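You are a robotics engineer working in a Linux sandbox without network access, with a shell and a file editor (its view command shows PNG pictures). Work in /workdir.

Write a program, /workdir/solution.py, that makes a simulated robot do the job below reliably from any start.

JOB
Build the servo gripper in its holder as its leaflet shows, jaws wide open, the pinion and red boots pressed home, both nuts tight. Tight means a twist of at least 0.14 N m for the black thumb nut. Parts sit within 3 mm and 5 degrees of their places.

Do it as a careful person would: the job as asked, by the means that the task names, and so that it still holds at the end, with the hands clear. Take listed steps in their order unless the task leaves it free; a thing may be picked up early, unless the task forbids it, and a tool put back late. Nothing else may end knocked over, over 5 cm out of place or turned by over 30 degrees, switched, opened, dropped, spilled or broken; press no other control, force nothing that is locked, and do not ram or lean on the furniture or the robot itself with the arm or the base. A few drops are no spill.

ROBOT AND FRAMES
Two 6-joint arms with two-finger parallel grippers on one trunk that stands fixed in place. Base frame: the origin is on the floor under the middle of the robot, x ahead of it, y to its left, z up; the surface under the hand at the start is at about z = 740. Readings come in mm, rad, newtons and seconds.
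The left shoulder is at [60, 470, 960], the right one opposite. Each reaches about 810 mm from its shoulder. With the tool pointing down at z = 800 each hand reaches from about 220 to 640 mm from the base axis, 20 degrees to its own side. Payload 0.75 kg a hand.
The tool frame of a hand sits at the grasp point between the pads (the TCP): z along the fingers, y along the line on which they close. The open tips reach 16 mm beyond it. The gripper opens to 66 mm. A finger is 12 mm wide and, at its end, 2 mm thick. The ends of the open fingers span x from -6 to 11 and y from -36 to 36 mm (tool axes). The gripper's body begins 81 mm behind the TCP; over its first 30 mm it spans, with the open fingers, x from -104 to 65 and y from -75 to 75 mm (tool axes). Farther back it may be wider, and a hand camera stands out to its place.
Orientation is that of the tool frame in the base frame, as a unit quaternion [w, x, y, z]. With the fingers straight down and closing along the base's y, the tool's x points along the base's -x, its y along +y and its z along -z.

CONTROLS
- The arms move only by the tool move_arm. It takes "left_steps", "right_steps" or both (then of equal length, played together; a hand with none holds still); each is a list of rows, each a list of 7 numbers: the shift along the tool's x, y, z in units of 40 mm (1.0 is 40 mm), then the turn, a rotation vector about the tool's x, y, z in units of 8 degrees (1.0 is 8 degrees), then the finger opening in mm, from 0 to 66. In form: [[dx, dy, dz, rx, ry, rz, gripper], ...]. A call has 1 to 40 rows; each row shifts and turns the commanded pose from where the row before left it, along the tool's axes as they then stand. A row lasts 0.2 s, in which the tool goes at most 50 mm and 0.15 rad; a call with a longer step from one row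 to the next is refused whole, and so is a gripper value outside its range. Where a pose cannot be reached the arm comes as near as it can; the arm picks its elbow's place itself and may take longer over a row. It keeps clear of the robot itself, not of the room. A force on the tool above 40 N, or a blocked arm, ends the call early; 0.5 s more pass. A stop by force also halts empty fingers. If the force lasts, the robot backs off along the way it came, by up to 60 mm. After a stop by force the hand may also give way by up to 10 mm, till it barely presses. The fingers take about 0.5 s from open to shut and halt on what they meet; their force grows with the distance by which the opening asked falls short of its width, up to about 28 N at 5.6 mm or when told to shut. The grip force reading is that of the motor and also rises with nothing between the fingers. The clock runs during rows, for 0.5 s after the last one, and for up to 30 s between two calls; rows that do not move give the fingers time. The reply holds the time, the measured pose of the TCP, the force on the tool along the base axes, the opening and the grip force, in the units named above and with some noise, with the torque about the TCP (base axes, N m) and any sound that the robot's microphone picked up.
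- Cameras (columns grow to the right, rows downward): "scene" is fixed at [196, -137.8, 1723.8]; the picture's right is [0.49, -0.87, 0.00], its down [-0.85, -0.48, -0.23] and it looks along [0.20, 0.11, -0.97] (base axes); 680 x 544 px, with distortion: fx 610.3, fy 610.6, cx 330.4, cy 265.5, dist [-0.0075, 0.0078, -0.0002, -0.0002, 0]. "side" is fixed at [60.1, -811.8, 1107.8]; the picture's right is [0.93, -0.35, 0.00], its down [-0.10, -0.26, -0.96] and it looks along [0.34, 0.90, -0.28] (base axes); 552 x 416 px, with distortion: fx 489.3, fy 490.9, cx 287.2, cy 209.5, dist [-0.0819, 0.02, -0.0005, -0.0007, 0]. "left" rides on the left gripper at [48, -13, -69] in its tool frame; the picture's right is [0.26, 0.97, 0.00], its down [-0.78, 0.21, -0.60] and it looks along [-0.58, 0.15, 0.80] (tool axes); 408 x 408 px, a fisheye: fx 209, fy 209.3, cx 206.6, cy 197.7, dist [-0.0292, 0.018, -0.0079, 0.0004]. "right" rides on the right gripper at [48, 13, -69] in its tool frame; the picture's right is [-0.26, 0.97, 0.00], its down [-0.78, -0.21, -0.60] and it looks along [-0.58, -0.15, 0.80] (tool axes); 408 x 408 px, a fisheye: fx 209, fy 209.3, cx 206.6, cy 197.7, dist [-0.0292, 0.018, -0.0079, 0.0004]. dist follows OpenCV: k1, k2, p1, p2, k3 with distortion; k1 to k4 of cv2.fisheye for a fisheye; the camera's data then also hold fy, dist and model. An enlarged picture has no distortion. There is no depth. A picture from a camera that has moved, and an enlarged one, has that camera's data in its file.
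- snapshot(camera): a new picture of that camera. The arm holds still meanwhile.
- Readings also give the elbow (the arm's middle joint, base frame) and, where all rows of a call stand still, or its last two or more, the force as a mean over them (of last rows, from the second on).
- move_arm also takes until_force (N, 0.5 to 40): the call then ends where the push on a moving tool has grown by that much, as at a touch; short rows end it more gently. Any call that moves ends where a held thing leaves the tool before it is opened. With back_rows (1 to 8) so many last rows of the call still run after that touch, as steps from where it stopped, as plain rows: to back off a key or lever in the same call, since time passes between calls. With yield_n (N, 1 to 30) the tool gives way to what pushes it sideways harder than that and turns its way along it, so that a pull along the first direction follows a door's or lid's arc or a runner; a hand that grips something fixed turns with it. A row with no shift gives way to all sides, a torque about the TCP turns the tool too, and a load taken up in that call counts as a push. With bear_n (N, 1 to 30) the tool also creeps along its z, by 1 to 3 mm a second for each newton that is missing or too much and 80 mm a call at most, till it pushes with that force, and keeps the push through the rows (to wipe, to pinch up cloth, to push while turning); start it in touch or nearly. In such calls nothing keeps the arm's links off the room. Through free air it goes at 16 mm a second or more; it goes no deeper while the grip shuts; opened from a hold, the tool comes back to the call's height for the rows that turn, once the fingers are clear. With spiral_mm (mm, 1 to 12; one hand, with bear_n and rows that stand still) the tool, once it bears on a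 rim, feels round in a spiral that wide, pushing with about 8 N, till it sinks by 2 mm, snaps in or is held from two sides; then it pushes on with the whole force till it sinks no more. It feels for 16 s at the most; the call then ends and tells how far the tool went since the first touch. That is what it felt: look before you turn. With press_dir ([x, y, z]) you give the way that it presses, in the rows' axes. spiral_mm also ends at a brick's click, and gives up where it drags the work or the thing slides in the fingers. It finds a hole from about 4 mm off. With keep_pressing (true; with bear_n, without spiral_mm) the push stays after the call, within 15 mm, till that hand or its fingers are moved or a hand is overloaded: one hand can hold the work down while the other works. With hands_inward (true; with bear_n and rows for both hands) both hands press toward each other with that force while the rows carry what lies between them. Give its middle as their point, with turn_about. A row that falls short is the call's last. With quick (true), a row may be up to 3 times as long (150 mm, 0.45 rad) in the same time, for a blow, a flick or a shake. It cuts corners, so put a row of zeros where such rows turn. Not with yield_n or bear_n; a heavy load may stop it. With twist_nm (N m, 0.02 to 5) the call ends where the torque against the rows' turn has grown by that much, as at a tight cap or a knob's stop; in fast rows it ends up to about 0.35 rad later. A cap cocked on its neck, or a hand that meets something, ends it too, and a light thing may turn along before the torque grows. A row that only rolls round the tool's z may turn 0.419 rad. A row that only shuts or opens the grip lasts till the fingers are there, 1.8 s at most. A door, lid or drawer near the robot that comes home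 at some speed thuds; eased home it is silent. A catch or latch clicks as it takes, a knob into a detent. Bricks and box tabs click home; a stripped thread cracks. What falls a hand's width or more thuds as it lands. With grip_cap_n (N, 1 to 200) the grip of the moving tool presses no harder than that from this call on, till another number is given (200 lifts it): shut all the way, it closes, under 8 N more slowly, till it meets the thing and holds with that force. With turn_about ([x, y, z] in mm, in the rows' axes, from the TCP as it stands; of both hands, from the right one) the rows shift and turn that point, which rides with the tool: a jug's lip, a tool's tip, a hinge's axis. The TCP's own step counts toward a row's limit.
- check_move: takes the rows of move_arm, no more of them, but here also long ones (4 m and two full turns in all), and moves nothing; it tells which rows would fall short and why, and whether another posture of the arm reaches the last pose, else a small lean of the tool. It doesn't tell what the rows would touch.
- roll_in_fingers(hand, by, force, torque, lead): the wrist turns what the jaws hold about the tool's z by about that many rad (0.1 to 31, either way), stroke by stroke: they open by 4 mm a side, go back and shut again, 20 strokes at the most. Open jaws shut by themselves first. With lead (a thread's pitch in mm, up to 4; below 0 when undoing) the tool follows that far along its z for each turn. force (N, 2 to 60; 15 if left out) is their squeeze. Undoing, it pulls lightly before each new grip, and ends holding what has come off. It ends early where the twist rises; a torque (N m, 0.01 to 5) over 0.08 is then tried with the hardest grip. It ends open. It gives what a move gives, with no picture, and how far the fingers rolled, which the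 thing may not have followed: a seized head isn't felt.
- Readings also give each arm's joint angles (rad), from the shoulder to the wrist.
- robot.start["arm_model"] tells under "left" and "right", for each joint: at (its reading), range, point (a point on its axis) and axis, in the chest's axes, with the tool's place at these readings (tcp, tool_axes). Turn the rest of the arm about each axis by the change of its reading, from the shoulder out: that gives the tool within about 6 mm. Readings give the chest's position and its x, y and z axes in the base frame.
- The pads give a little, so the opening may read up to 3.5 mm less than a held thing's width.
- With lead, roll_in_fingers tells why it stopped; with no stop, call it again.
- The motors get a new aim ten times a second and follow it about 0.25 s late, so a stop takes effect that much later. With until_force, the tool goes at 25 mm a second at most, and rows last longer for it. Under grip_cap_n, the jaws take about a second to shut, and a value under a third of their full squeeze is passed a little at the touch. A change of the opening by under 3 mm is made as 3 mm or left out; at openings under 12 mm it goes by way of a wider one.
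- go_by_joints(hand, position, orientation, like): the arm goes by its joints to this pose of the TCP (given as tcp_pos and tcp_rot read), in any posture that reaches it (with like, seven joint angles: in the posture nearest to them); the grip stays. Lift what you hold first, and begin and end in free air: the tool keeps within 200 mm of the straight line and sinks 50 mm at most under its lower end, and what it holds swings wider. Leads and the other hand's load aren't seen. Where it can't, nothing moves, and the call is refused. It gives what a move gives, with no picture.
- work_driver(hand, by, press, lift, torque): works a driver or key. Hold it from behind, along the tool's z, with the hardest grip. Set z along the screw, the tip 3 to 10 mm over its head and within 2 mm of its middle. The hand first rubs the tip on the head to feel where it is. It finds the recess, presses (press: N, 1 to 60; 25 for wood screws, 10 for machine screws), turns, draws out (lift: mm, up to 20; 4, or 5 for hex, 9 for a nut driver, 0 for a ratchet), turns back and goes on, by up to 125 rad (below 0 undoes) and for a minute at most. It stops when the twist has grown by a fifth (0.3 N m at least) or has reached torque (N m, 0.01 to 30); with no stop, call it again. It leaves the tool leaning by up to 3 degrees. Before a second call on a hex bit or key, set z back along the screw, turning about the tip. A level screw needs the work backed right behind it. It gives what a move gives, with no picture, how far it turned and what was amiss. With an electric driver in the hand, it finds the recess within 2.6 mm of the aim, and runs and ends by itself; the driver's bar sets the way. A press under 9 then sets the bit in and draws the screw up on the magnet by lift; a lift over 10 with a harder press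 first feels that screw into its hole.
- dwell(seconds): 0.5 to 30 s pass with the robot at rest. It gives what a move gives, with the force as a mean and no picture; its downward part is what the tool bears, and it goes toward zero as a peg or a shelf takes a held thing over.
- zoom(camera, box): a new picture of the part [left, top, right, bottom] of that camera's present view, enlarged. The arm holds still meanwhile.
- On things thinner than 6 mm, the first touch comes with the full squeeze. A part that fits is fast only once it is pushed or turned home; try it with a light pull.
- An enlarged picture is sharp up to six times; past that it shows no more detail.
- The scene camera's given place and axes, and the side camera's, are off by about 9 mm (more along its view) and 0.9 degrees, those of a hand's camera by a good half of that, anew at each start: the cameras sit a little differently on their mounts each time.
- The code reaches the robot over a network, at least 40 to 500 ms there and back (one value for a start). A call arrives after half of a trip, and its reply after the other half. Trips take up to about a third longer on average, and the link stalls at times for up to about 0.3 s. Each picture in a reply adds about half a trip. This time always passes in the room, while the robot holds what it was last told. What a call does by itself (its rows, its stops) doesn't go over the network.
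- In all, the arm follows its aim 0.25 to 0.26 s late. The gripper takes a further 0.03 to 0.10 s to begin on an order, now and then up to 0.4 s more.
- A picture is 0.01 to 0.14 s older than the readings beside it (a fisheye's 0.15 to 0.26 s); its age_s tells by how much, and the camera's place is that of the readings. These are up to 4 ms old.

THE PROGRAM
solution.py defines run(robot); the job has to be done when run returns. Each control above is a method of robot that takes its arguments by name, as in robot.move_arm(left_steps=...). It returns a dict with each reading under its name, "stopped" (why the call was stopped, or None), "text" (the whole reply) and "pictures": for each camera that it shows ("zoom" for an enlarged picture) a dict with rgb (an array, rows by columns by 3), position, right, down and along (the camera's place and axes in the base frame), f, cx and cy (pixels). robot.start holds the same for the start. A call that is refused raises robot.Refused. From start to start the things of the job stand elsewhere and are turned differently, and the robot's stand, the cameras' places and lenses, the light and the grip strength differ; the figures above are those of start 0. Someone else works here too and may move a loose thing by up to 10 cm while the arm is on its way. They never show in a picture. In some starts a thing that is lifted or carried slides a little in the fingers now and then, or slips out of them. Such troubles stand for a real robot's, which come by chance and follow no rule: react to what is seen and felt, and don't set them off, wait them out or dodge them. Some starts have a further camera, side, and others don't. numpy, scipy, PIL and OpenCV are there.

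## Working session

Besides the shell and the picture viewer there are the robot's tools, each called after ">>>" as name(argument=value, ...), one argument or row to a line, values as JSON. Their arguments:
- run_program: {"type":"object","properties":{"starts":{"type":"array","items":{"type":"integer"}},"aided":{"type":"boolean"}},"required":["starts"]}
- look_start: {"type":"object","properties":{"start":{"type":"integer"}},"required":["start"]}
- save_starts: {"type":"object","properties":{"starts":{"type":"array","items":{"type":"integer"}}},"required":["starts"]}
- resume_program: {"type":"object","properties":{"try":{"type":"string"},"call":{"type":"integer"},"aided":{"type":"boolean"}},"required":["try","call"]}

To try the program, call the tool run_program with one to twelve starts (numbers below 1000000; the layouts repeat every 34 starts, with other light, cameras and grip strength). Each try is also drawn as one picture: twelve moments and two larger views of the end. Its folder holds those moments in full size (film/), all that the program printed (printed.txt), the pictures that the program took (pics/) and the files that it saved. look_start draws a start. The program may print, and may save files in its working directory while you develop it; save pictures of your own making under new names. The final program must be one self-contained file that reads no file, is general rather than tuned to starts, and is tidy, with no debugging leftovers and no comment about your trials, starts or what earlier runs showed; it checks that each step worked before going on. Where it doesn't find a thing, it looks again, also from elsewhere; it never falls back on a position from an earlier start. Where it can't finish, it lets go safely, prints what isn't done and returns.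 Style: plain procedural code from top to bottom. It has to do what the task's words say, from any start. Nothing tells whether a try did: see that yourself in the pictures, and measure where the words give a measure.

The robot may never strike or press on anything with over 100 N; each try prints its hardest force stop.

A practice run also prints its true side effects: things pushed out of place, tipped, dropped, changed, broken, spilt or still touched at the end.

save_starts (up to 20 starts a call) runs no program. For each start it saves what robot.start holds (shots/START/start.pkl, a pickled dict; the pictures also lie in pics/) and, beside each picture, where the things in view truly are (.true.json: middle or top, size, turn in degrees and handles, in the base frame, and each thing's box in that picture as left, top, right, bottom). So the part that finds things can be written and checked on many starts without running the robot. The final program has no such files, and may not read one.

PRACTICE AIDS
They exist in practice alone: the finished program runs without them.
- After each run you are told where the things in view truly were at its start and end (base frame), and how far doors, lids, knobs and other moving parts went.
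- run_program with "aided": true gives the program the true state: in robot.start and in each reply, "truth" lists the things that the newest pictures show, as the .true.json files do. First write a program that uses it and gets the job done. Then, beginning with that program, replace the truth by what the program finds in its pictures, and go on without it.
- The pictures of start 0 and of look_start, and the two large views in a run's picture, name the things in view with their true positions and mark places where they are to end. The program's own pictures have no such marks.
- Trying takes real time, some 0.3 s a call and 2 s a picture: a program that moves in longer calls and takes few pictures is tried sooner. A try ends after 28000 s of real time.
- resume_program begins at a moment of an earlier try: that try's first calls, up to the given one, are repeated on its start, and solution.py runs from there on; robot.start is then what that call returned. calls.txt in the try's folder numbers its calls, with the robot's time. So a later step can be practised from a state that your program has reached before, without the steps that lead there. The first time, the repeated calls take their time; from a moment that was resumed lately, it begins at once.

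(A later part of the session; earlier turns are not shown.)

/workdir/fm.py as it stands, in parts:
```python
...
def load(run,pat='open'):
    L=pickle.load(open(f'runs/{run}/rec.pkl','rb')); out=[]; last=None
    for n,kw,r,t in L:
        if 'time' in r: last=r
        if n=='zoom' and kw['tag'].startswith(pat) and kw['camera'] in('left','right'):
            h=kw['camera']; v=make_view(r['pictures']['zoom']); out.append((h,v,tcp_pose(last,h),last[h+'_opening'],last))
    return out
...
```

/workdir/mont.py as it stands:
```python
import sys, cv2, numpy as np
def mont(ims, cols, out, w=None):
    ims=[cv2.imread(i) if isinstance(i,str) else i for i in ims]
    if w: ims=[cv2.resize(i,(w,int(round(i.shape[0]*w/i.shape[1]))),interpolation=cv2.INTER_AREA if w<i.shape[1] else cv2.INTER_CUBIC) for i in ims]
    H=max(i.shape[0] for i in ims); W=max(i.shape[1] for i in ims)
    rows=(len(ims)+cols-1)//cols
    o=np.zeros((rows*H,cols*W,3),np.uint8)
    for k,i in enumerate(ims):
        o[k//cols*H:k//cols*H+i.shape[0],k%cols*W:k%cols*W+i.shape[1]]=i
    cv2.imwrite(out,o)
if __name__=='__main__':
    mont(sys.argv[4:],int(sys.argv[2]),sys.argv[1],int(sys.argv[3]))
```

```bash
cd /workdir; sed -n '/STEP cover/,$p' runs/026_start14/log.txt | grep -v ' aim\|refine\|sink\|cand\| try\|fixt' | sed 's/(\[[0-9., -]*\], \([-0-9.]*\), [0-9]*, \[\([0-9.]*\), [0-9.]*\])/\1\/\2/g' | awk '!/back/' | cut -c1-150 | sed -n '1,18p;30,62p'
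```

```text
467 526 STEP cover True [91.0/798.0] [-90.0/744.0]
467 526 CHECKPOINT done cover cpu 50
467 526 plan nut seat 0.1 direct 0.1 best 0.1 left at [0. 0. 9.] z [0.26 0. -0.97] x [-0.97 0. -0.26] None
467 526 plan nut seat 0.1 direct 0.4 best 0.4 left at [0. 0. 10.] z [0.42 0. -0.91] x [0.91 0. 0.42] None
471 537 part nut [-0.4 -0.7 0. ] 0.0 z 0.2
476 542 part nut [-0. -0.3 0. ] 0.0 z 0.1
477 543 gripped 20.5 21.4 [-95.0/740.0, -126.0/740.0]
477 543 slip [0.8 0.1 0.3 -0. -0.5 -0.2]
479 545 in hand found 0.36 n 91 [0.3 -0.2 -0.6 0.8 0.7 -0.2]
482 550 in hand found 0.33 n 90 [-0.1 0.1 0.4 -0.9 0.6 0.3]
485 552 in hand found 0.34 n 88 [0. 0. -0.1 -0.4 -0.2 0.1]
500 563 peck (0, 0) 3.5 [0.9 0.7 -1.2 -1.5 -0.9 6. ] [-9. 7. 6.]
501 564 peck (0, 0) 6.0 [1. 0.9 -1.2 -1.5 -0.8 6. ] [-11. 10. 7.]
502 570 peck (0, 0) None [0.8 0. -1.4 -1.7 0.2 4.6] [-4. 3. 8.]
504 570 in hand found 0.31 n 89 [0.2 0.1 -0.4 -0.1 -0.7 0. ]
505 570 start thread [0. -127.5] [-95.0/740.0, -165.0/812.0]
506 575 started [-17. 13. 4.] [-0.28 -0.16 0.11] [-95.0/740.0, 62.0/811.0]
508 576 opened [-0.6 0.6 -1.3] [-11. 8. -1.]
559 698 turn 7 20.5 h 3.1 [0.6 -0.2 -1.4] [-0. -0.1 -0.3] [-18. 13. 1.] [-0.25 -0.25 0.07] tw 0.032 128.0/808.0 20.5
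564 713 turn 8 20.5 h 2.7 [0.1 0.5 -1.5] [-0. -0.5 -0.1] [6. -3. 9.] [0.21 0.41 -0.02] tw -0.007 -45.0/807.0 20.5
571 727 turn 9 20.2 h 2.2 [0.8 -0.3 -0.8] [0.2 -0.2 -0.8] [-6. 4. 3.] [0.01 0.15 0.1 ] tw 0.088 145.0/807.0 20.2
575 740 turn 10 20.5 h 1.7 [0.4 -0.3 -1.7] [0.2 -0.3 -0.4] [-20. 14. 1.] [-0.13 -0.12 0.1 ] tw 0.066 -27.0/806.0 20.5
580 750 turn 11 20.5 h 1.2 [0.5 -0.4 -1.5] [0.1 0. -0.3] [19. -16. -1.] [0.41 0.1 0.06] tw 0.025 -49.0/806.0 20.5
581 752 turn 11 20.5 h 1.2 [0.6 -0.2 -1.8] [0. -0. -0.5] [16. -13. -1.] [0.18 0.17 0.01] tw -0.008 -72.0/806.0 20.5
582 753 turn 11 20.5 h 1.2 [0.5 -0.3 -1.8] [0. -0. -0.7] [15. -12. -1.] [0.28 0.16 0.03] tw 0.022 -94.0/806.0 20.5
583 754 turn 11 20.5 h 1.2 [0.4 -0.7 -1.6] [-0.1 -0. -0.4] [-8. 6. 2.] [-0.05 -0.17 -0.01] tw -0.009 -117.0/806.0 20.5
584 756 turn 11 20.5 h 1.2 [0.3 -0.6 -1.6] [0.2 0.1 -0.3] [-14. 12. 2.] [-0.06 -0.35 0.05] tw 0.043 -140.0/806.0 20.5
585 757 turn 11 20.5 h 1.2 [0.4 -0.6 -1.7] [0.1 0. -0.6] [-15. 12. 2.] [-0.24 -0.27 0.05] tw 0.031 -162.0/806.0 20.5
586 758 turn 11 20.5 h 1.2 [0.2 -0.6 -1.7] [-0. -0.2 -0.9] [-18. 13. 1.] [-0.19 -0.24 0.12] tw 0.096 176.0/806.0 20.5
587 759 turn 11 20.5 h 1.2 [0.5 -0.4 -1.6] [0.1 -0.3 -1.4] [-19. 13. 3.] [-0.01 -0.2 0.19] tw 0.157 162.0/806.0 20.5
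591 768 turn 12 20.5 h 0.7 [0.6 -0.3 -1.5] [0.3 0. -1.1] [15. -16. -2.] [0.22 0.16 0.2 ] tw 0.172 147.0/806.0 20.5
592 770 turn 12 20.5 h 0.7 [0. -0.2 -1.7] [0.2 -0. -1.6] [16. -14. -1.] [0.21 0.22 0.25] tw 0.224 134.0/806.0 20.5
593 771 turn 12 20.5 h 0.7 [-1.5 0.4 -1.6] [0.7 0. -1.8] [17. -16. -2.] [0.25 0.27 0.29] tw 0.256 126.0/806.0 20.5
594 772 turn 12 20.5 h 0.7 [-0.8 1. -1.7] [0.4 -0.2 -1.6] [-9. 8. 2.] [0.08 0.2 0.17] tw 0.168 116.0/806.0 20.9
595 773 turn 12 20.5 h 0.7 [-0.2 1.7 -1.2] [0.6 -0. -1.6] [-14. 11. 2.] [-0.12 -0.45 0.26] tw 0.228 110.0/806.0 20.5
596 774 turn 12 20.5 h 0.7 [0.8 3.2 -0.9] [0.5 -0.4 -1.4] [-16. 10. 1.] [-0.14 -0.11 0.29] tw 0.213 105.0/806.0 20.5
597 776 turn 12 20.5 h 0.7 [3.2 6.1 -0.8] [0.3 -0.3 -0.5] [-10. 7. 0.] [-0.11 -0.03 0.24] tw 0.141 100.0/806.0 20.5
598 776 turn 12 20.5 h 0.7 [4.5 6.2 -0.8] [0.2 -0.3 -0.4] [-20. 13. -0.] [-0.1 -0.02 0.21] tw -0.007 100.0/806.0 19.4
602 785 turn 13 20.5 h 0.3 [1.6 -0.1 -1.2] [0.2 -0.1 -1.1] [11. -12. -0.] [0.34 0.44 0.27] tw 0.264 113.0/806.0 20.5
603 787 turn 13 20.5 h 0.3 [-0.1 -0.5 -1.1] [0.3 0. -1.6] [17. -15. -3.] [0.16 0.32 0.22] tw 0.185 106.0/806.0 20.5
604 788 turn 13 20.5 h 0.3 [-0.9 0.4 -0.9] [0.4 -0.1 -1. ] [17. -14. -2.] [0.21 0.3 0.1 ] tw 0.082 99.0/806.0 20.5
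605 789 turn 13 20.5 h 0.3 [-0.2 0.6 -0.8] [0.5 -0.3 -1. ] [-4. 5. 1.] [-0.07 0.09 0.16] tw 0.161 97.0/806.0 20.5
606 790 turn 13 20.5 h 0.3 [0.4 0.7 -0.8] [0.4 -0.3 -1.1] [-14. 12. 2.] [-0.15 -0.37 0.2 ] tw 0.175 95.0/806.0 20.5
607 791 turn 13 20.5 h 0.3 [0.9 2.2 -0.6] [0.4 -0.3 -1.1] [-16. 11. 1.] [-0.07 -0.36 0.17] tw 0.102 94.0/806.0 20.5
608 792 turn 13 20.5 h 0.3 [2.3 4. -0.5] [0.2 -0.6 -0.9] [-19. 13. 1.] [-0.08 -0.04 0.23] tw 0.093 92.0/806.0 20.9
609 794 turn 13 20.5 h 0.3 [3.1 3.8 -0.4] [-0.2 -0.4 -1.1] [-20. 14. 2.] [-0.11 -0.16 0.33] tw 0.169 92.0/806.0 20.5
612 797 STEP nut True [-95.0/740.0, 95.0/806.0] [-90.0/744.0]
612 797 CHECKPOINT done nut cpu 55
612 797 plan nut seat 0.0 direct 0.4 best 0.4 left at [0. 0. 10.] z [0.42 0. -0.91] x [0.91 0. 0.42] None
615 803 part nut [1.2 -0.5 0. ] -0.0 z -0.0
620 808 part nut [0. 0.3 0. ] -0.0 z -0.2
```

```bash
cd /workdir; sed -n '/CHECKPOINT done nut/,$p' runs/026_start14/log.txt | grep -v ' aim\|refine\|sink\|cand\| try\|fixt' | sed 's/(\[[0-9., -]*\], \([-0-9.]*\), [0-9]*, \[\([0-9.]*\), [0-9.]*\])/\1\/\2/g' | awk '$1>685 && $1<770' | cut -c1-150;  sed -n '/CHECKPOINT done nut/,$p' runs/026_start14/log.txt | awk '$1>755 && $1<767' | cut -c1-170
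```

```text
686 927 back [-0.3 -1.4 -0.8] [6. -6. -5.]
688 933 turn 5 20.5 h 4.1 [2. 1.1 -1.2] [0.3 0.1 -0.2] [12. -13. 0.] [-0.03 0.09 0.05] tw 0.161 -50.0/809.0 20.5
690 940 back [1.3 -0.8 0.2] [10. -10. -3.]
692 946 turn 6 20.2 h 3.6 [0.4 0.4 -1.6] [-0.2 0.1 0. ] [12. -13. -0.] [0.02 0.05 0.06] tw 0.146 137.0/809.0 20.2
694 953 back [-0.4 -0.4 -2.1] [14. -14. -4.]
699 962 turn 7 20.2 h 3.1 [0.8 0.8 -1.6] [0.1 0.4 -0.2] [14. -14. -0.] [0.26 0.47 0.07] tw 0.178 -35.0/808.0 20.2
701 968 back [-0.1 -0.8 -2.2] [14. -13. -2.]
705 976 turn 8 20.5 h 2.7 [1. 1.3 -1.5] [0. 0.2 0.5] [7. -8. -5.] [-0.07 -0.19 0. ] tw 0.059 151.0/807.0 20.5
707 982 back [0.1 0.3 -3.6] [14. -13. -4.]
711 990 turn 9 20.5 h 2.2 [0.6 1.4 -1.2] [-0.1 0.4 0.4] [10. -10. -1.] [0.08 -0.18 0.03] tw 0.111 -22.0/807.0 20.5
713 997 back [-1.1 -0.2 -2.1] [9. -9. -3.]
716 1004 turn 10 20.5 h 1.7 [1.4 0.3 -1.4] [-0.1 0.3 0.2] [14. -15. -4.] [0.09 0.1 0. ] tw 0.111 165.0/806.0 20.5
718 1010 back [2.1 -1. -0.4] [15. -14. -3.]
722 1014 turn 11 20.5 h 1.2 [-0.9 0.8 -1.2] [-0.2 0. 0.1] [-12. 10. 5.] [-0.11 0.04 0.01] tw 0.070 143.0/807.0 20.5
723 1015 turn 11 20.5 h 1.2 [-1. 1.1 -0.9] [-0.1 -0.1 -0.1] [-8. 6. 7.] [0. 0.15 0.06] tw 0.083 121.0/806.0 20.5
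724 1017 turn 11 20.5 h 1.2 [-0.6 1.4 -0.7] [-0.1 0.1 -0.5] [-11. 11. 2.] [-0.28 0.08 0.02] tw 0.040 98.0/806.0 20.5
725 1018 turn 11 20.5 h 1.2 [-0.6 1.6 -0.7] [0.1 0.1 -0.5] [-4. 5. 3.] [-0.18 0.26 0.08] tw 0.079 76.0/806.0 20.5
726 1019 turn 11 20.5 h 1.2 [-0.1 1.9 -0.7] [0.3 0.4 -0.2] [2. -3. -5.] [-0.25 -0.17 0.03] tw 0.036 53.0/806.0 20.5
727 1020 turn 11 20.5 h 1.2 [0.2 2. -0.9] [0.2 0.2 0. ] [7. -8. -1.] [0. -0.19 0.02] tw 0.063 30.0/806.0 20.5
728 1021 turn 11 20.5 h 1.2 [0.5 2. -0.7] [-0. 0.1 -0.3] [6. -7. 1.] [-0.12 -0.36 0.04] tw 0.088 8.0/806.0 20.5
729 1022 turn 11 20.5 h 1.2 [1. 1.6 -0.6] [0.2 0. -0.6] [1. -2. -0.] [-0.11 -0.33 0.12] tw 0.130 -6.0/806.0 20.5
731 1028 back [-2.6 0.6 0.6] [7. -6. -5.]
734 1032 turn 12 20.5 h 0.7 [0.1 -0.6 -1.2] [-0.2 -0.2 -1.1] [-12. 13. 3.] [-0.31 -0.33 0.18] tw 0.255 -28.0/806.0 20.5
735 1033 turn 12 20.5 h 0.7 [0.2 -0.3 -1.3] [-0. -0.2 -2.2] [-4. 4. 2.] [0.11 0.04 0.33] tw 0.346 -47.0/806.0 20.5
736 1034 turn 12 20.5 h 0.7 [-0.4 -0. -1.3] [0. -0.1 -2.6] [-12. 10. 3.] [-0.3 -0.13 0.41] tw 0.438 -48.0/806.0 20.5
737 1035 turn 12 20.5 h 0.7 [0.1 0.7 -1. ] [-0. 0.1 -2.3] [-8. 6. 2.] [-0.2 -0.1 0.4] tw 0.392 -49.0/806.0 20.5
738 1036 turn 12 20.5 h 0.7 [0.7 0.3 -0.8] [0.3 -0.1 -2.3] [14. -15. -0.] [0.15 0.09 0.4 ] tw 0.440 -50.0/806.0 20.5
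739 1038 turn 12 20.5 h 0.7 [0.9 0.9 -0.8] [0.2 -0.2 -1.7] [12. -14. 0.] [0.17 0.14 0.34] tw 0.409 -50.0/806.0 20.5
740 1039 turn 12 20.5 h 0.7 [2. 2.9 -1. ] [0.3 -0.1 -1.8] [13. -16. -0.] [0.24 0.12 0.4 ] tw 0.540 -51.0/806.0 20.5
741 1040 turn 12 20.5 h 0.7 [4.7 4.9 -1.2] [0.3 -0.1 -1. ] [9. -13. -2.] [-0.02 -0.07 0.3 ] tw 0.467 -52.0/806.0 20.2
743 1046 back [-0.2 -2. 0.2] [4. -3. -3.]
746 1049 turn 13 20.5 h 0.3 [3. 0.9 -0.9] [-0.2 -0.6 -1.9] [-10. 8. 5.] [0.22 0.23 0.38] tw 0.396 -52.0/806.0 20.5
747 1050 turn 13 20.5 h 0.3 [0.2 -0.4 -0.7] [-0. -0.1 -1.9] [-4. 3. 3.] [0.23 0.29 0.33] tw 0.344 -53.0/806.0 20.5
748 1052 turn 13 20.5 h 0.3 [-0.7 0.1 -0.9] [0.1 0. -2. ] [-6. 6. 2.] [0.01 -0.09 0.36] tw 0.378 -53.0/806.0 20.5
749 1053 turn 13 20.5 h 0.3 [0.1 0.4 -1. ] [0. -0.1 -1.6] [-9. 8. 2.] [0.01 -0.11 0.3 ] tw 0.293 -53.0/806.0 20.5
750 1054 turn 13 20.5 h 0.3 [-0.4 2.4 -0.8] [0.5 0.4 -2. ] [13. -13. -5.] [0.17 0.11 0.4 ] tw 0.450 -54.0/806.0 20.5
751 1055 turn 13 20.5 h 0.3 [0.8 6.1 -1.1] [0.7 0.5 -1.6] [14. -16. 1.] [0.16 0.16 0.31] tw 0.470 -56.0/806.0 20.2
752 1056 turn 13 20.5 h 0.3 [9. 13.4 -4. ] [0.8 0.4 1.5] [9. -14. -3.] [0.05 0.07 0.06] tw 0.355 -56.0/806.0 0.0
753 1057 TEXT stopped in row 1 (left hand): the held thing left the tool; the commanded pose is now the measured one
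753 1057 turn 13 20.5 h 0.3 [9.4 13.8 -3.9] [0.7 0.4 -12.9] [-4. 3. -1.] [-0.18 -0.06 0.01] tw -0.094 -55.0/806.0 0.0
756 1060 STEP nut True [-55.0/806.0, 136.0/806.0] [-90.0/744.0]
756 1060 CHECKPOINT done nut cpu 60
756 1060 plan boot seat 0.2 direct inf best 7.4 right at [-3. 0. 12.] z [-0.87 -0.5 -0. ] x [-0.5 0.87 0. ] [328. -10.]
756 1060 plan boot seat 0.2 direct 3.0 best 3.0 left at [0. 0. 14.] z [0.82 0. -0.57] x [0.57 0. 0.82] None
759 1068 part boot [0.3 -0.8 0. ] 0.3 z -1.3
764 1073 part boot [0.2 -0.2 0. ] -0.1 z -0.7
765 1074 gripped 14.4 22.8 [-131.0/740.0, 174.0/740.0]
766 1075 PICK FAILED boot [64.0/740.0, 174.0/740.0]
756 1060 STEP nut True [([452.0, 95.0, 814.0], -55.0, 0, [806.0, 822.0]), ([518.0, 95.0, 814.0], 136.0, 0, [806.0, 822.0])] [([485.0, 95.0, 778.0], -90.0, 0, [744.0, 813.
756 1060 CHECKPOINT done nut cpu 60
756 1060 plan boot seat 0.2 direct inf best 7.4 right at [-3. 0. 12.] z [-0.87 -0.5 -0. ] x [-0.5 0.87 0. ] [328. -10.]
756 1060 plan boot seat 0.2 direct 3.0 best 3.0 left at [0. 0. 14.] z [0.82 0. -0.57] x [0.57 0. 0.82] None
759 1068 refine left found 0.65 n 163 surprise 7.7 [-1.7 -0.1 -2.7 0. 0.6 0.3]
759 1068 part boot [0.3 -0.8 0. ] 0.3 z -1.3
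761 1071 sink 14 [0.1 -0.5 0.5] [-0.3 -0.3 0. ] [-8. 12. 4.]
762 1072 sink 5 [0.6 -0.7 0.6] [-0.4 -0.3 -0.1] [-6. 10. 4.]
763 1073 sink 0 [0.3 0.7 0.1] [0. -0.2 0.2] [-6. 8. 3.]
764 1073 refine left found 0.57 n 161 surprise 6.0 [-1. -0.3 -1.3 -0.6 -0.4 -0.1]
764 1073 part boot [0.2 -0.2 0. ] -0.1 z -0.7
765 1074 gripped 14.4 22.8 [([276.0, 81.0, 749.0], -131.0, 90, [740.0, 759.0]), ([529.0, -28.0, 749.0], 174.0, 90, [740.0, 759.0])]
766 1075 PICK FAILED boot [([276.0, 81.0, 749.0], 64.0, 90, [740.0, 759.0]), ([529.0, -28.0, 749.0], 174.0, 90, [740.0, 759.0])]
```

```bash
cd /workdir; python - <<'EOF'
import pickle
C=pickle.load(open('runs/026_start14/rec.pkl','rb'))
last=None
for i,(n,kw,r) in enumerate(C):
    if 585<i<760:
        t=[t for t in r.get('truth',[]) if t['name']=='black thumb nut' and abs(t['centre'][0]-518)<4]
        if t and t[0]['yaw']!=last: last=t[0]['yaw']; print(i,round(r.get('time',0)),last,r.get('left_opening'),end=' | ')
print(); print(C[700][2]['truth'][0]); print(C[700][2].keys())
EOF
sed -n '/CHECKPOINT done plate/,$p' runs/026_start0/log.txt | grep -v ' aim\|refine\|sink' | cut -c1-110 | head -48
```

```text
586 758 176.0 20.5 | 587 759 162.0 20.5 | 591 768 147.0 20.5 | 592 770 134.0 20.5 | 593 771 126.0 20.5 | 594 772 116.0 20.9 | 595 773 110.0 20.5 | 596 774 105.0 20.5 | 597 776 100.0 20.5 | 599 777 103.0 30.6 | 600 783 120.0 30.6 | 601 784 121.0 20.5 | 602 785 113.0 20.5 | 603 787 106.0 20.5 | 604 788 99.0 20.5 | 605 789 97.0 20.5 | 606 790 95.0 20.5 | 607 791 94.0 20.5 | 608 792 92.0 20.9 | 610 795 94.0 30.2 | 611 797 95.0 30.2 | 613 798 96.0 30.2 | 614 803 97.0 65.9 | 618 807 98.0 33.1 | 621 810 99.0 20.5 | 624 814 100.0 20.5 | 625 817 101.0 20.5 | 635 824 102.0 20.5 | 643 830 103.0 20.5 | 644 831 102.0 20.5 | 645 832 103.0 20.5 | 658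 856 104.0 29.5 | 665 867 105.0 20.2 | 675 899 106.0 30.2 | 682 914 107.0 30.6 | 684 920 109.0 20.5 | 686 927 110.0 30.6 | 687 928 113.0 20.5 | 688 933 116.0 20.5 | 690 940 117.0 30.2 | 691 941 120.0 20.2 | 692 946 125.0 20.2 | 694 953 126.0 30.2 | 696 954 127.0 30.2 | 699 962 130.0 20.2 | 700 962 131.0 30.2 | 701 968 133.0 30.2 | 702 969 134.0 30.2 | 704 971 135.0 20.5 | 721 1013 136.0 20.5 | 733 1031 135.0 20.5 | 754 1058 136.0 29.9 | 
{'name': 'gripper servo', 'centre': [485.0, 85.0, 769.0], 'size': [54.0, 20.0, 42.0], 'yaw': -90.0, 'tilt': 0, 'foot_top_z': [748.0, 790.0]}
dict_keys(['stopped', 'text', 'time', 'left_tcp_pos', 'left_tcp_rot', 'left_wrist_force', 'left_mean force', 'left_torque', 'left_opening', 'left_grasp_force', 'left_joint angles', 'left_elbow', 'right_tcp_pos', 'right_tcp_rot', 'right_wrist_force', 'right_mean force', 'right_torque', 'right_opening', 'right_grasp_force', 'right_joint angles', 'right_elbow', "left joints allow a turn about the tool's z of", 'chest position', 'chest axes', 'truth', 'pictures'])
132 214 CHECKPOINT done plate cpu 26
132 214 plan pinion seat 0.1 direct 0.1 best 0.1 right at [0. 0. 17.] z [0.26 0. -0.97] x [-0.97 0. -0.26] Non
135 224 part pinion [-1.5 0.4 0. ] -14.8 z 0.6
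136 224 part pinion [0.4 0.1 0. ] -0.1 z 0.3
141 232 part pinion [0.1 -0.1 0. ] 0.0 z 0.3
142 234 gripped 10.9 12 [([393.0, -152.0, 753.0], -138.0, 1, [740.0, 765.0])]
142 234 slip [0.3 -1. 0.8 -0.2 -0.4 -0.1]
144 236 in hand found 0.51 n 78 [0.7 0.5 -1.2 -0.9 0.8 -0.8]
147 241 in hand found 0.58 n 79 [0.2 0. -0.2 0. 0. -0. ]
150 244 in hand found 0.58 n 79 [-0. 0. -0. 0. 0.1 0. ]
159 254 peck (0, 0) 3.5 [0.3 0.3 0.7 -0.6 -0.5 -0.4] [-11. -11. 6.]
160 255 peck (0, 0) 6.0 [0.1 0.6 0.6 -0.6 -0.5 -0.3] [2. 2. 9.]
161 261 peck (0, 0) None [0.1 1.3 -0.1 -0.8 -0.6 -0.2] [-10. -9. 5.]
165 264 in hand found 0.57 n 78 [0.3 -0.1 -0. 0.3 5.6 -0.3]
169 269 peck (0, 0) 3.5 [-0.2 0. 1. 0. -0.3 0.1] [2. 0. 5.]
170 271 peck (0, 0) 6.0 [-0.5 0.3 0.9 0.1 -0.2 0.2] [-5. -4. 6.]
171 276 peck (0, 0) None [0.7 -3. -3.1 -0.6 -0.4 0. ] [-8. -6. 2.]
175 279 in hand found 0.58 n 80 [-0.1 0. -0.3 -0.4 -0.3 -0.7]
185 290 peck (0.8, 0) 3.5 [-0.4 2.1 1.6 0.9 0.8 0.1] [-9. -12. 5.]
186 292 peck (0.8, 0) 6.0 [-0.7 2.3 1.6 1. 0.8 0.2] [-0. -0. 7.]
187 298 peck (0.8, 0) None [0.8 0.6 1.3 0.5 0.3 -0.4] [-9. -10. 5.]
191 300 in hand found 0.55 n 77 [0.2 -0. -0.1 0.3 4.1 -0.2]
206 317 peck (-0.8, 0) 3.5 [-1.5 2. 1. -1.3 -1.4 -0.6] [-7. -8. 7.]
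207 318 peck (-0.8, 0) 6.0 [-1.9 2.4 1. -1.3 -1.4 -0.5] [-10. -12. 8.]
208 324 peck (-0.8, 0) None [0.2 1.8 0.7 -1.8 -2.1 -0.8] [-5. -4. 6.]
212 327 in hand found 0.55 n 79 [0.3 0. -0.4 -0.1 4.1 -0.6]
222 338 peck (0, 0.8) 3.5 [0. 0.8 1.3 0.6 -0. -0.1] [-6. -7. 8.]
223 340 peck (0, 0.8) 6.0 [-0.2 1. 1.3 0.7 -0. 0.1] [-3. -3. 10.]
224 345 peck (0, 0.8) None [-0.7 1.5 1.2 0.7 -0.2 0. ] [-1. -2. 8.]
228 348 in hand found 0.57 n 79 [0. -0.1 0.1 0. 1.2 -0.1]
236 357 peck (0, -0.8) 3.5 [0.4 -1.3 0.5 -1.1 -0.6 -0.7] [-3. -2. 5.]
237 359 peck (0, -0.8) 6.0 [0.3 -2.1 -2.7 -1.3 -1.1 -0.1] [-8. -8. 5.]
238 364 peck (0, -0.8) None [-1.3 -1. -3. -1. -1. 0.6] [-6. -6. 7.]
242 368 in hand found 0.56 n 79 [0. 0. -0. -0.2 0.2 -0. ]
257 384 peck (1.1, 1.1) 3.5 [0.1 2.6 1.2 0. -1.7 1.2] [-7. -10. 8.]
258 385 peck (1.1, 1.1) 6.0 [-0.1 2.7 1.2 0.1 -1.7 1.1] [-6. -8. 9.]
259 391 peck (1.1, 1.1) None [-0.2 2.3 1.2 -0.1 -2. 0.5] [-5. -6. 6.]
263 394 in hand found 0.56 n 78 [0. -0. -0.1 -0. -0.2 0.1]
277 409 peck (-1.1, -1.1) 3.5 [0.4 -2. -2.4 -1.2 -0.9 -2.4] [-8. -10. 4.]
278 410 peck (-1.1, -1.1) 6.0 [0.4 -1.8 -2.5 -1.2 -0.9 -2.4] [-4. -4. 7.]
279 416 peck (-1.1, -1.1) None [-1.6 -0.6 -2.9 -0.8 -1.3 -0.8] [-5. -4. 7.]
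283 419 in hand found 0.57 n 78 [-0. -0. 0.1 -0. 0.3 -0.1]
298 435 peck (1.1, -1.1) 3.5 [0.8 -2. -2.3 -2. -1.8 -0.8] [-2. -2. 4.]
299 437 peck (1.1, -1.1) 6.0 [0.9 -2.1 -2.4 -2. -1.9 -0.7] [-8. -10. 6.]
300 442 peck (1.1, -1.1) None [0. -1. -2.6 -2.1 -2.2 0.1] [-7. -7. 6.]
304 445 in hand found 0.56 n 79 [0. 0. -0.1 0.2 -0. 0.1]
319 461 peck (-1.1, 1.1) 3.5 [-3. 1.6 1. -1.5 -1.4 -0.5] [-5. -4. 9.]
320 463 peck (-1.1, 1.1) 6.0 [-3.4 2.4 0.9 -1.3 -1.4 -0.2] [-6. -5. 12.]
```

```bash
cd /workdir; sed -n '/CHECKPOINT done plate/,/STEP pinion/p' runs/026_start14/log.txt | grep -v ' aim\|refine\|sink\|6.0 \[\|3.5 \[' | cut -c1-110 | head -48; grep TEXT runs/026_start1/log.txt | sed -n 2p; grep 'plan rack' runs/026_start1/log.txt | head -2; ls runs/026_start0/dbg | awk -F_ '$1>140 && $1<200' | tr '\n' ' '
```

```text
162 207 CHECKPOINT done plate cpu 37
162 207 plan pinion seat 0.0 direct 4.7 best 4.7 right at [0. 0. 19.] z [0.71 0. -0.71] x [-0.71 0. -0.71] Non
165 217 part pinion [0.9 -0.8 0. ] 14.2 z 0.2
166 217 part pinion [0.4 0. 0. ] 0.3 z 0.3
171 222 part pinion [-0. -0.2 0. ] -0.1 z -0.0
172 224 gripped 10.4 12 [([594.0, -19.0, 753.0], -53.0, 1, [740.0, 765.0])]
172 224 slip [-1.2 2.1 -2.1 0.2 -0.5 0.4]
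174 225 in hand found 0.56 n 66 [0.3 0.4 -0.6 0.5 -0.3 0.1]
177 230 in hand found 0.54 n 66 [0.1 -0. 0.1 -0.1 0.1 0.2]
180 231 in hand found 0.58 n 66 [0.1 -0. -0.2 -0. -0.1 0.1]
188 243 peck (0, 0) None [0.7 1.2 0.3 0.4 0.2 -0.3] [5. 8. 8.]
192 245 in hand found 0.64 n 65 [-0. 0. 0.1 0.2 2.8 0.4]
209 263 peck (0, 0) None [-0. 1.4 0.6 -1.6 -2.1 -0.3] [2. 2. 9.]
213 266 in hand found 0.62 n 65 [0.1 0.1 -0.1 -0.5 1.6 0.4]
228 283 peck (0.8, 0) None [-0.2 -0.9 0.8 -1.9 -1. 0.5] [6. 9. 6.]
232 285 in hand found 0.62 n 65 [0. 0. -0. -0. 0. 0.]
247 302 peck (-0.8, 0) None [-1. 0.5 1. -1.1 -0.8 1.5] [0. 0. 9.]
251 304 in hand found 0.64 n 65 [0. -0. -0. -0.1 0.1 -0. ]
267 322 peck (0, 0.8) None [-0.5 2.2 0.4 -1.7 -0.4 0.8] [5. 6. 9.]
271 324 in hand found 0.63 n 65 [0. -0. -0. 0.1 0.5 0.1]
280 337 peck (0, -0.8) None [-0.3 -1.7 0.6 -1. 0.1 0.4] [5. 6. 8.]
284 339 in hand found 0.62 n 64 [-0.3 0. 0.6 -0.3 -0.3 -0.4]
291 350 peck (1.1, 1.1) None [1.3 -0.8 -3.7 -0.3 -0.1 0.2] [6. 8. 5.]
293 350 in hand found 0.64 n 65 [0.3 -0. -0.6 0.4 0.3 0.4]
295 351 slid [0.7 0.6 1.1 -0. 0.2 -0.4] [2. 2. 5.]
296 352 pressed 8 [0.9 0.4 46.4] [-3.1 -5.5 10.9] ''
297 353 pressed 12 [1.3 0. 46.1] [2.5 2.2 15.5] ''
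298 354 TEXT heard: snap
298 354 pressed 16 [1.9 -0.4 45.6] [5.1 4.2 18.8] 'snap'
299 354 in hand found 0.63 n 65 [-0. 0. -0.1 0.3 -0.4 -0. ]
299 354 after press [1.9 -0.4 0.2 -0. 0.3 -0.4]
301 356 opened [0.6 -0.1 0.4] [11. 12. -4.]
302 358 drawn off [0.7 -1.2 -4.2] [9. 12. -7.]
305 359 built pinion found 0.63 n 127 [-1.9 -0.1 -0.6 -0.1 0.1 -0.7]
306 359 STEP pinion True [([484.0, 94.0, 798.0], -16.0, 0, [785.0, 810.0])] [([485.0, 95.0, 778.0], -90.0, 0, 
204 288 TEXT right hand out of reach, approached as far as the arm can: row 2 (row 2: the arm would meet the robot's body; short by 5.0 mm and 0.0 rad)
201 277 plan rack seat 0.2 direct 1.0 best 1.0 right at [0. 0. 27.] z [-0.57 0. -0.82] x [-0.82 0. 0.57] None
201 277 plan rack seat 0.2 direct inf best 4.0 right at [0. 0. 42.] z [-0.57 0. -0.82] x [-0.82 0. 0.57] [351. -26.]
0141_060_refine.jpg 0144_061_in_hand.jpg 0147_062_in_hand.jpg 0148_063_refine.jpg 0150_064_in_hand.jpg 0151_065_refine.jpg 0162_066_peek_peck.jpg 0165_067_in_hand.jpg 0166_068_refine.jpg 0172_069_peek_peck.jpg 0175_070_in_hand.jpg 0176_071_refine.jpg 0188_072_peek_peck.jpg 0191_073_in_hand.jpg 0192_074_refine.jpg 
```

```bash
cd /workdir; ls; wc -l src/*.py devlib.py base.py solution.py; cat solution.py; cat base.py; cat devlib.py
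```

```text
__pycache__
base.py
dev0.py
devlib.py
ed.py
exp_nut.py
fake.py
fm.py
kin0.py
lay.py
lay2.py
lg.sh
lib0.py
meas.py
mont.py
pics
plot.py
pm.py
rec.py
rect.py
replay.py
runs
shots
show.py
solution.py
src
start0
t1.py
t10.py
t11.py
t12.py
t13.py
t14.py
t15.py
t16.py
t17.py
t18.py
t19.py
t2.py
t20.py
t21.py
t22.py
t23.py
t24.py
t3.py
t4.py
t5.py
t6.py
t7.py
t8.py
t9.py
v
    97 src/a_geometry.py
   101 src/b_shapes.py
   126 src/c_models.py
   191 src/d_vision.py
    59 src/e_arm.py
   219 src/f_calibration.py
   279 src/g_motion.py
   179 src/h_planning.py
   228 src/i_survey.py
   171 src/j_handling.py
   197 src/k_steps.py
    98 src/l_nuts.py
   100 devlib.py
    15 base.py
    20 solution.py
  2080 total
import sys; sys.path.insert(0,'/workdir')
from base import *
import base
def run(robot): dev_run(robot,body)
def body(robot):
    work=base.begin(robot)
    done=sum(p['state']=='built' for p in work['parts'])
    for kind,seat in SEATS[done:]:
        for attempt in range(3):
            try: ok=build_in(work,kind,seat); break
            except Slipped:
                ok=False; give_up_hold(work); survey(work); note('SLIPPED',kind,truth(kind))
                T=[t for t in truth(kind) if t[2]>5 and t[3][0]<745]
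                if T and kind!='boot':
                    p=np.array(T[0][0]); sketch(take_view(work,'scene',p+50*np.vstack([np.eye(3),-np.eye(3)]),0),'fallen')
                    if kind!='cover': break
        note('STEP',kind,ok,truth(kind),truth('holder'))
        checkpoint(work,'done '+kind)
        if not ok: return
    for a in work['arms'].values(): park(work,a)
import os
os.environ.setdefault('OMP_NUM_THREADS','1'); os.environ.setdefault('OPENBLAS_NUM_THREADS','1')
import pickle,sys,glob,re
import numpy as np
for f in sorted(glob.glob('/workdir/src/*.py'))+['/workdir/devlib.py']: exec(compile(open(f).read(),f,'exec'))
from mont import mont
DEV['sketch']=False
class Still:
    def __init__(s,n): s.start=pickle.load(open(f'/workdir/shots/{n}/start.pkl','rb'))
def all_truth(n):
    import json
    T=[]
    for f in glob.glob(f'/workdir/shots/{n}/pics/*.true.json'):
        j=json.load(open(f)); T+=j if isinstance(j,list) else j['things']
    return T
# development helpers, exec'd into the program's namespace
import pickle,os,json,sys,traceback,time as _time
DEV={'log':None,'t':0,'n':0,'calls':[],'truth':[],'sk':0,'sketch':True}
UNKNOWNS['side']=slice(52,52)
_known=known
def known(work,name,estimate=None): return np.zeros(6) if name=='side' else _known(work,name,estimate)
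np.set_printoptions(suppress=True,linewidth=200,precision=2)
NAMES={'gripper housing':'holder','guide plate':'plate','gripper cover':'cover','gripper servo':'servo','rack jaw':'rack','pinion':'pinion','black thumb nut':'nut','finger boot':'boot'}
def note(*a):
    import re
    s=re.sub(r'\[ ','[',re.sub(' +',' ',' '.join(str(x) for x in a)))
    print('%d %.0f %s'%(DEV['n'],DEV['t'],s),file=DEV['log'] or sys.stdout,flush=True)
def six(T):
    x=to_six(T); x[3:]/=DEG; return x.round(1)
def describe(g):
    T=g['pose']; return 'at %s z %s x %s'%(apply(T,TIP).round(),T[:3,2].round(2),T[:3,0].round(2))
def true_pose(n,ce,yaw):
    T=shift(ce[0],ce[1],740)@turn_z(yaw*DEG)
    if n=='rack': T=T@shift(25.5,-6.4,0)
    if n=='boot': T=T@shift(0,0,9.4)@turn_y(-np.pi/2)@shift(0,0,-12)
    return T
def draw(view,bodies,screens=(),scale=1,col=(255,255,0),im=None):
    if im is None: im=cv2.resize((255*(view['rgb'][...,::-1]/255)**.7).astype(np.uint8),None,fx=scale,fy=scale,interpolation=cv2.INTER_CUBIC)
    e=seen_edges(view,bodies,screens,most=1000) if bodies else []
    if len(e):
        px,n=edge_pixels(view,e)
        for u in px: cv2.circle(im,tuple(int(x) for x in np.round(((u+.5)*scale-.5)*16)),9,col,-1,cv2.LINE_AA,4)
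    return im
def sketch(view,tag,bodies=(),screens=()):
    if not DEV['sketch']: return
    os.makedirs('dbg',exist_ok=True); im=draw(view,bodies,screens,1.25); DEV['sk']+=1
    cv2.putText(im,'%d %s'%(DEV['n'],tag),(3,14),0,.5,(255,255,255),1); cv2.imwrite('dbg/%04d_%03d_%s.jpg'%(DEV['n'],DEV['sk']%1000,tag.replace(' ','_')),im)
def truth(kind):
    return [(t['centre'],t['yaw'],t['tilt'],t['foot_top_z']) for t in DEV['truth'] if NAMES.get(t['name'])==kind]
def peek(work,tag,point=None,size=45):
    """pictures for my own eyes"""
    p=apply(holder_pose(work),[0,0,65]) if point is None else point
    for cam in('side',):
        if cam in work['lenses']: sketch(take_view(work,cam,p+size*np.vstack([np.eye(3),-np.eye(3)]),0),'peek '+tag)
class Recorder:
    def __init__(s,robot): s.r=robot; s.start=robot.start; s.Refused=robot.Refused; DEV['truth']=robot.start.get('truth',[]); DEV['log']=open('log.txt','w'); DEV['calls'].append(('start',{},s.slim(robot.start)))
    def slim(s,r): return dict(r,pictures={k:{a:b for a,b in p.items() if a!='rgb'} for k,p in (r.get('pictures') or {}).items()})
    def __getattr__(s,name):
        def call(**kw):
            r=getattr(s.r,name)(**kw); DEV['n']+=1; DEV['t']=r.get('time',DEV['t']); DEV['truth']=r.get('truth',DEV['truth'])
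            DEV['calls'].append((name,kw,s.slim(r))); DEV['last']=r
            extra=[l for l in r['text'].split('\n') if not l.startswith(('stops so far','left_','right_','chest','time','left joints','right joints'))] if 'time' in r else []
            if extra: note('TEXT',' / '.join(extra)[:260])
            return r
        return call
def checkpoint(work,tag):
    note('CHECKPOINT',tag,'cpu %.0f'%_time.process_time()); work['time']=DEV['t']; pickle.dump({k:v for k,v in work.items() if k!='robot'},open('state_%d.pkl'%DEV['n'],'wb'))
def dev_run(robot,body):
    rec=Recorder(robot)
    try: body(rec)
    except Exception: note(traceback.format_exc()); raise
    finally: note('END cpu %.0f'%_time.process_time()); pickle.dump(DEV['calls'],open('rec.pkl','wb'))
def survey_truth(work,T):
    t=[t for t in T if t['name']=='gripper housing'][0]
    work['estimate'][:4]=[*t['centre'][:2],740,t['yaw']*DEG]; work['doubt'][:4,:4]=np.diag([16,16,4,.0005])
    seen=set()
    for t in T:
        k=NAMES.get(t['name']); key=(k,tuple(t['centre']))
        if k and k!='holder' and key not in seen: seen.add(key); work['parts'].append(dict(kind=k,state='loose',pose=true_pose(k,t['centre'],t['yaw'])))
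    hx,hy=work['estimate'][:2]
    a=np.array([[hx+168,y,740] for y in(hy-260,hy+260)]+[[hx+256,y,z] for y in(hy-260,hy+260) for z in(740,1010)])
    work['fixtures']=[(make_shape([{'corners':a,'edges':segment(a[0],a[1])}]),np.eye(4))]

def check_survey(work,T):
    for p in work['parts']:
        if p['state']!='loose': continue
        if p['pose'] is None: note('SURVEY',p['kind'],'MISSING'); continue
        c=[true_pose(p['kind'],t['centre'],t['yaw']) for t in T if NAMES.get(t['name'])==p['kind']]
        if not c: continue
        m=centre_of(p['kind']); t=min(c,key=lambda t:np.linalg.norm(apply(t,m)-apply(p['pose'],m)))
        note('SURVEY',p['kind'],(apply(p['pose'],m)-apply(t,m)).round(1),round(wrap(yaw_of(p['pose']@inverse(t)),2*np.pi/(1 if p['kind']=='boot' else SYMMETRY[p['kind']]))/DEG,1))

def resumed(robot,folder,n):
    work=pickle.load(open('/workdir/runs/%s/state_%d.pkl'%(folder,n),'rb')); work['robot']=robot; DEV['n']=n; work.setdefault('heard','')
    for a in work['arms'].values(): take_readings(a,robot.start)
    return work
def begin(robot):
    """fresh start, or the checkpoint whose readings match"""
    import glob
    DEV['sketch']=True
    if robot.start['time']>0.5:
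        for f in sorted(glob.glob('/workdir/runs/*/state_*.pkl'),reverse=True):
            w=pickle.load(open(f,'rb'))
            if all(np.abs(np.delete(robot.start[h+'_joint angles'],2)-w['arms'][h]['joints']).max()<.05 for h in HANDS) and f.split('/')[-2].split('_')[1]==os.getcwd().split('_')[-1] and abs(w.get('time',robot.start['time'])-robot.start['time'])<3:
                note('RESUMED',f); return resumed(robot,f.split('/')[-2],int(f.split('_')[-1][:-4]))
        raise Exception('no checkpoint')
    work=start_work(robot)
    work['parts']=[dict(kind=k,state='loose',pose=None) for k,_ in SEATS]
    T=list(robot.start['truth'])
    note('HOLDER',find_holder(work),known(work,'holder'),truth('holder'))
    T+=DEV['truth']
    for a in work['arms'].values(): calibrate(work,a)
    survey(work); check_survey(work,T+DEV['truth'])
    checkpoint(work,'surveyed')
    return work
```

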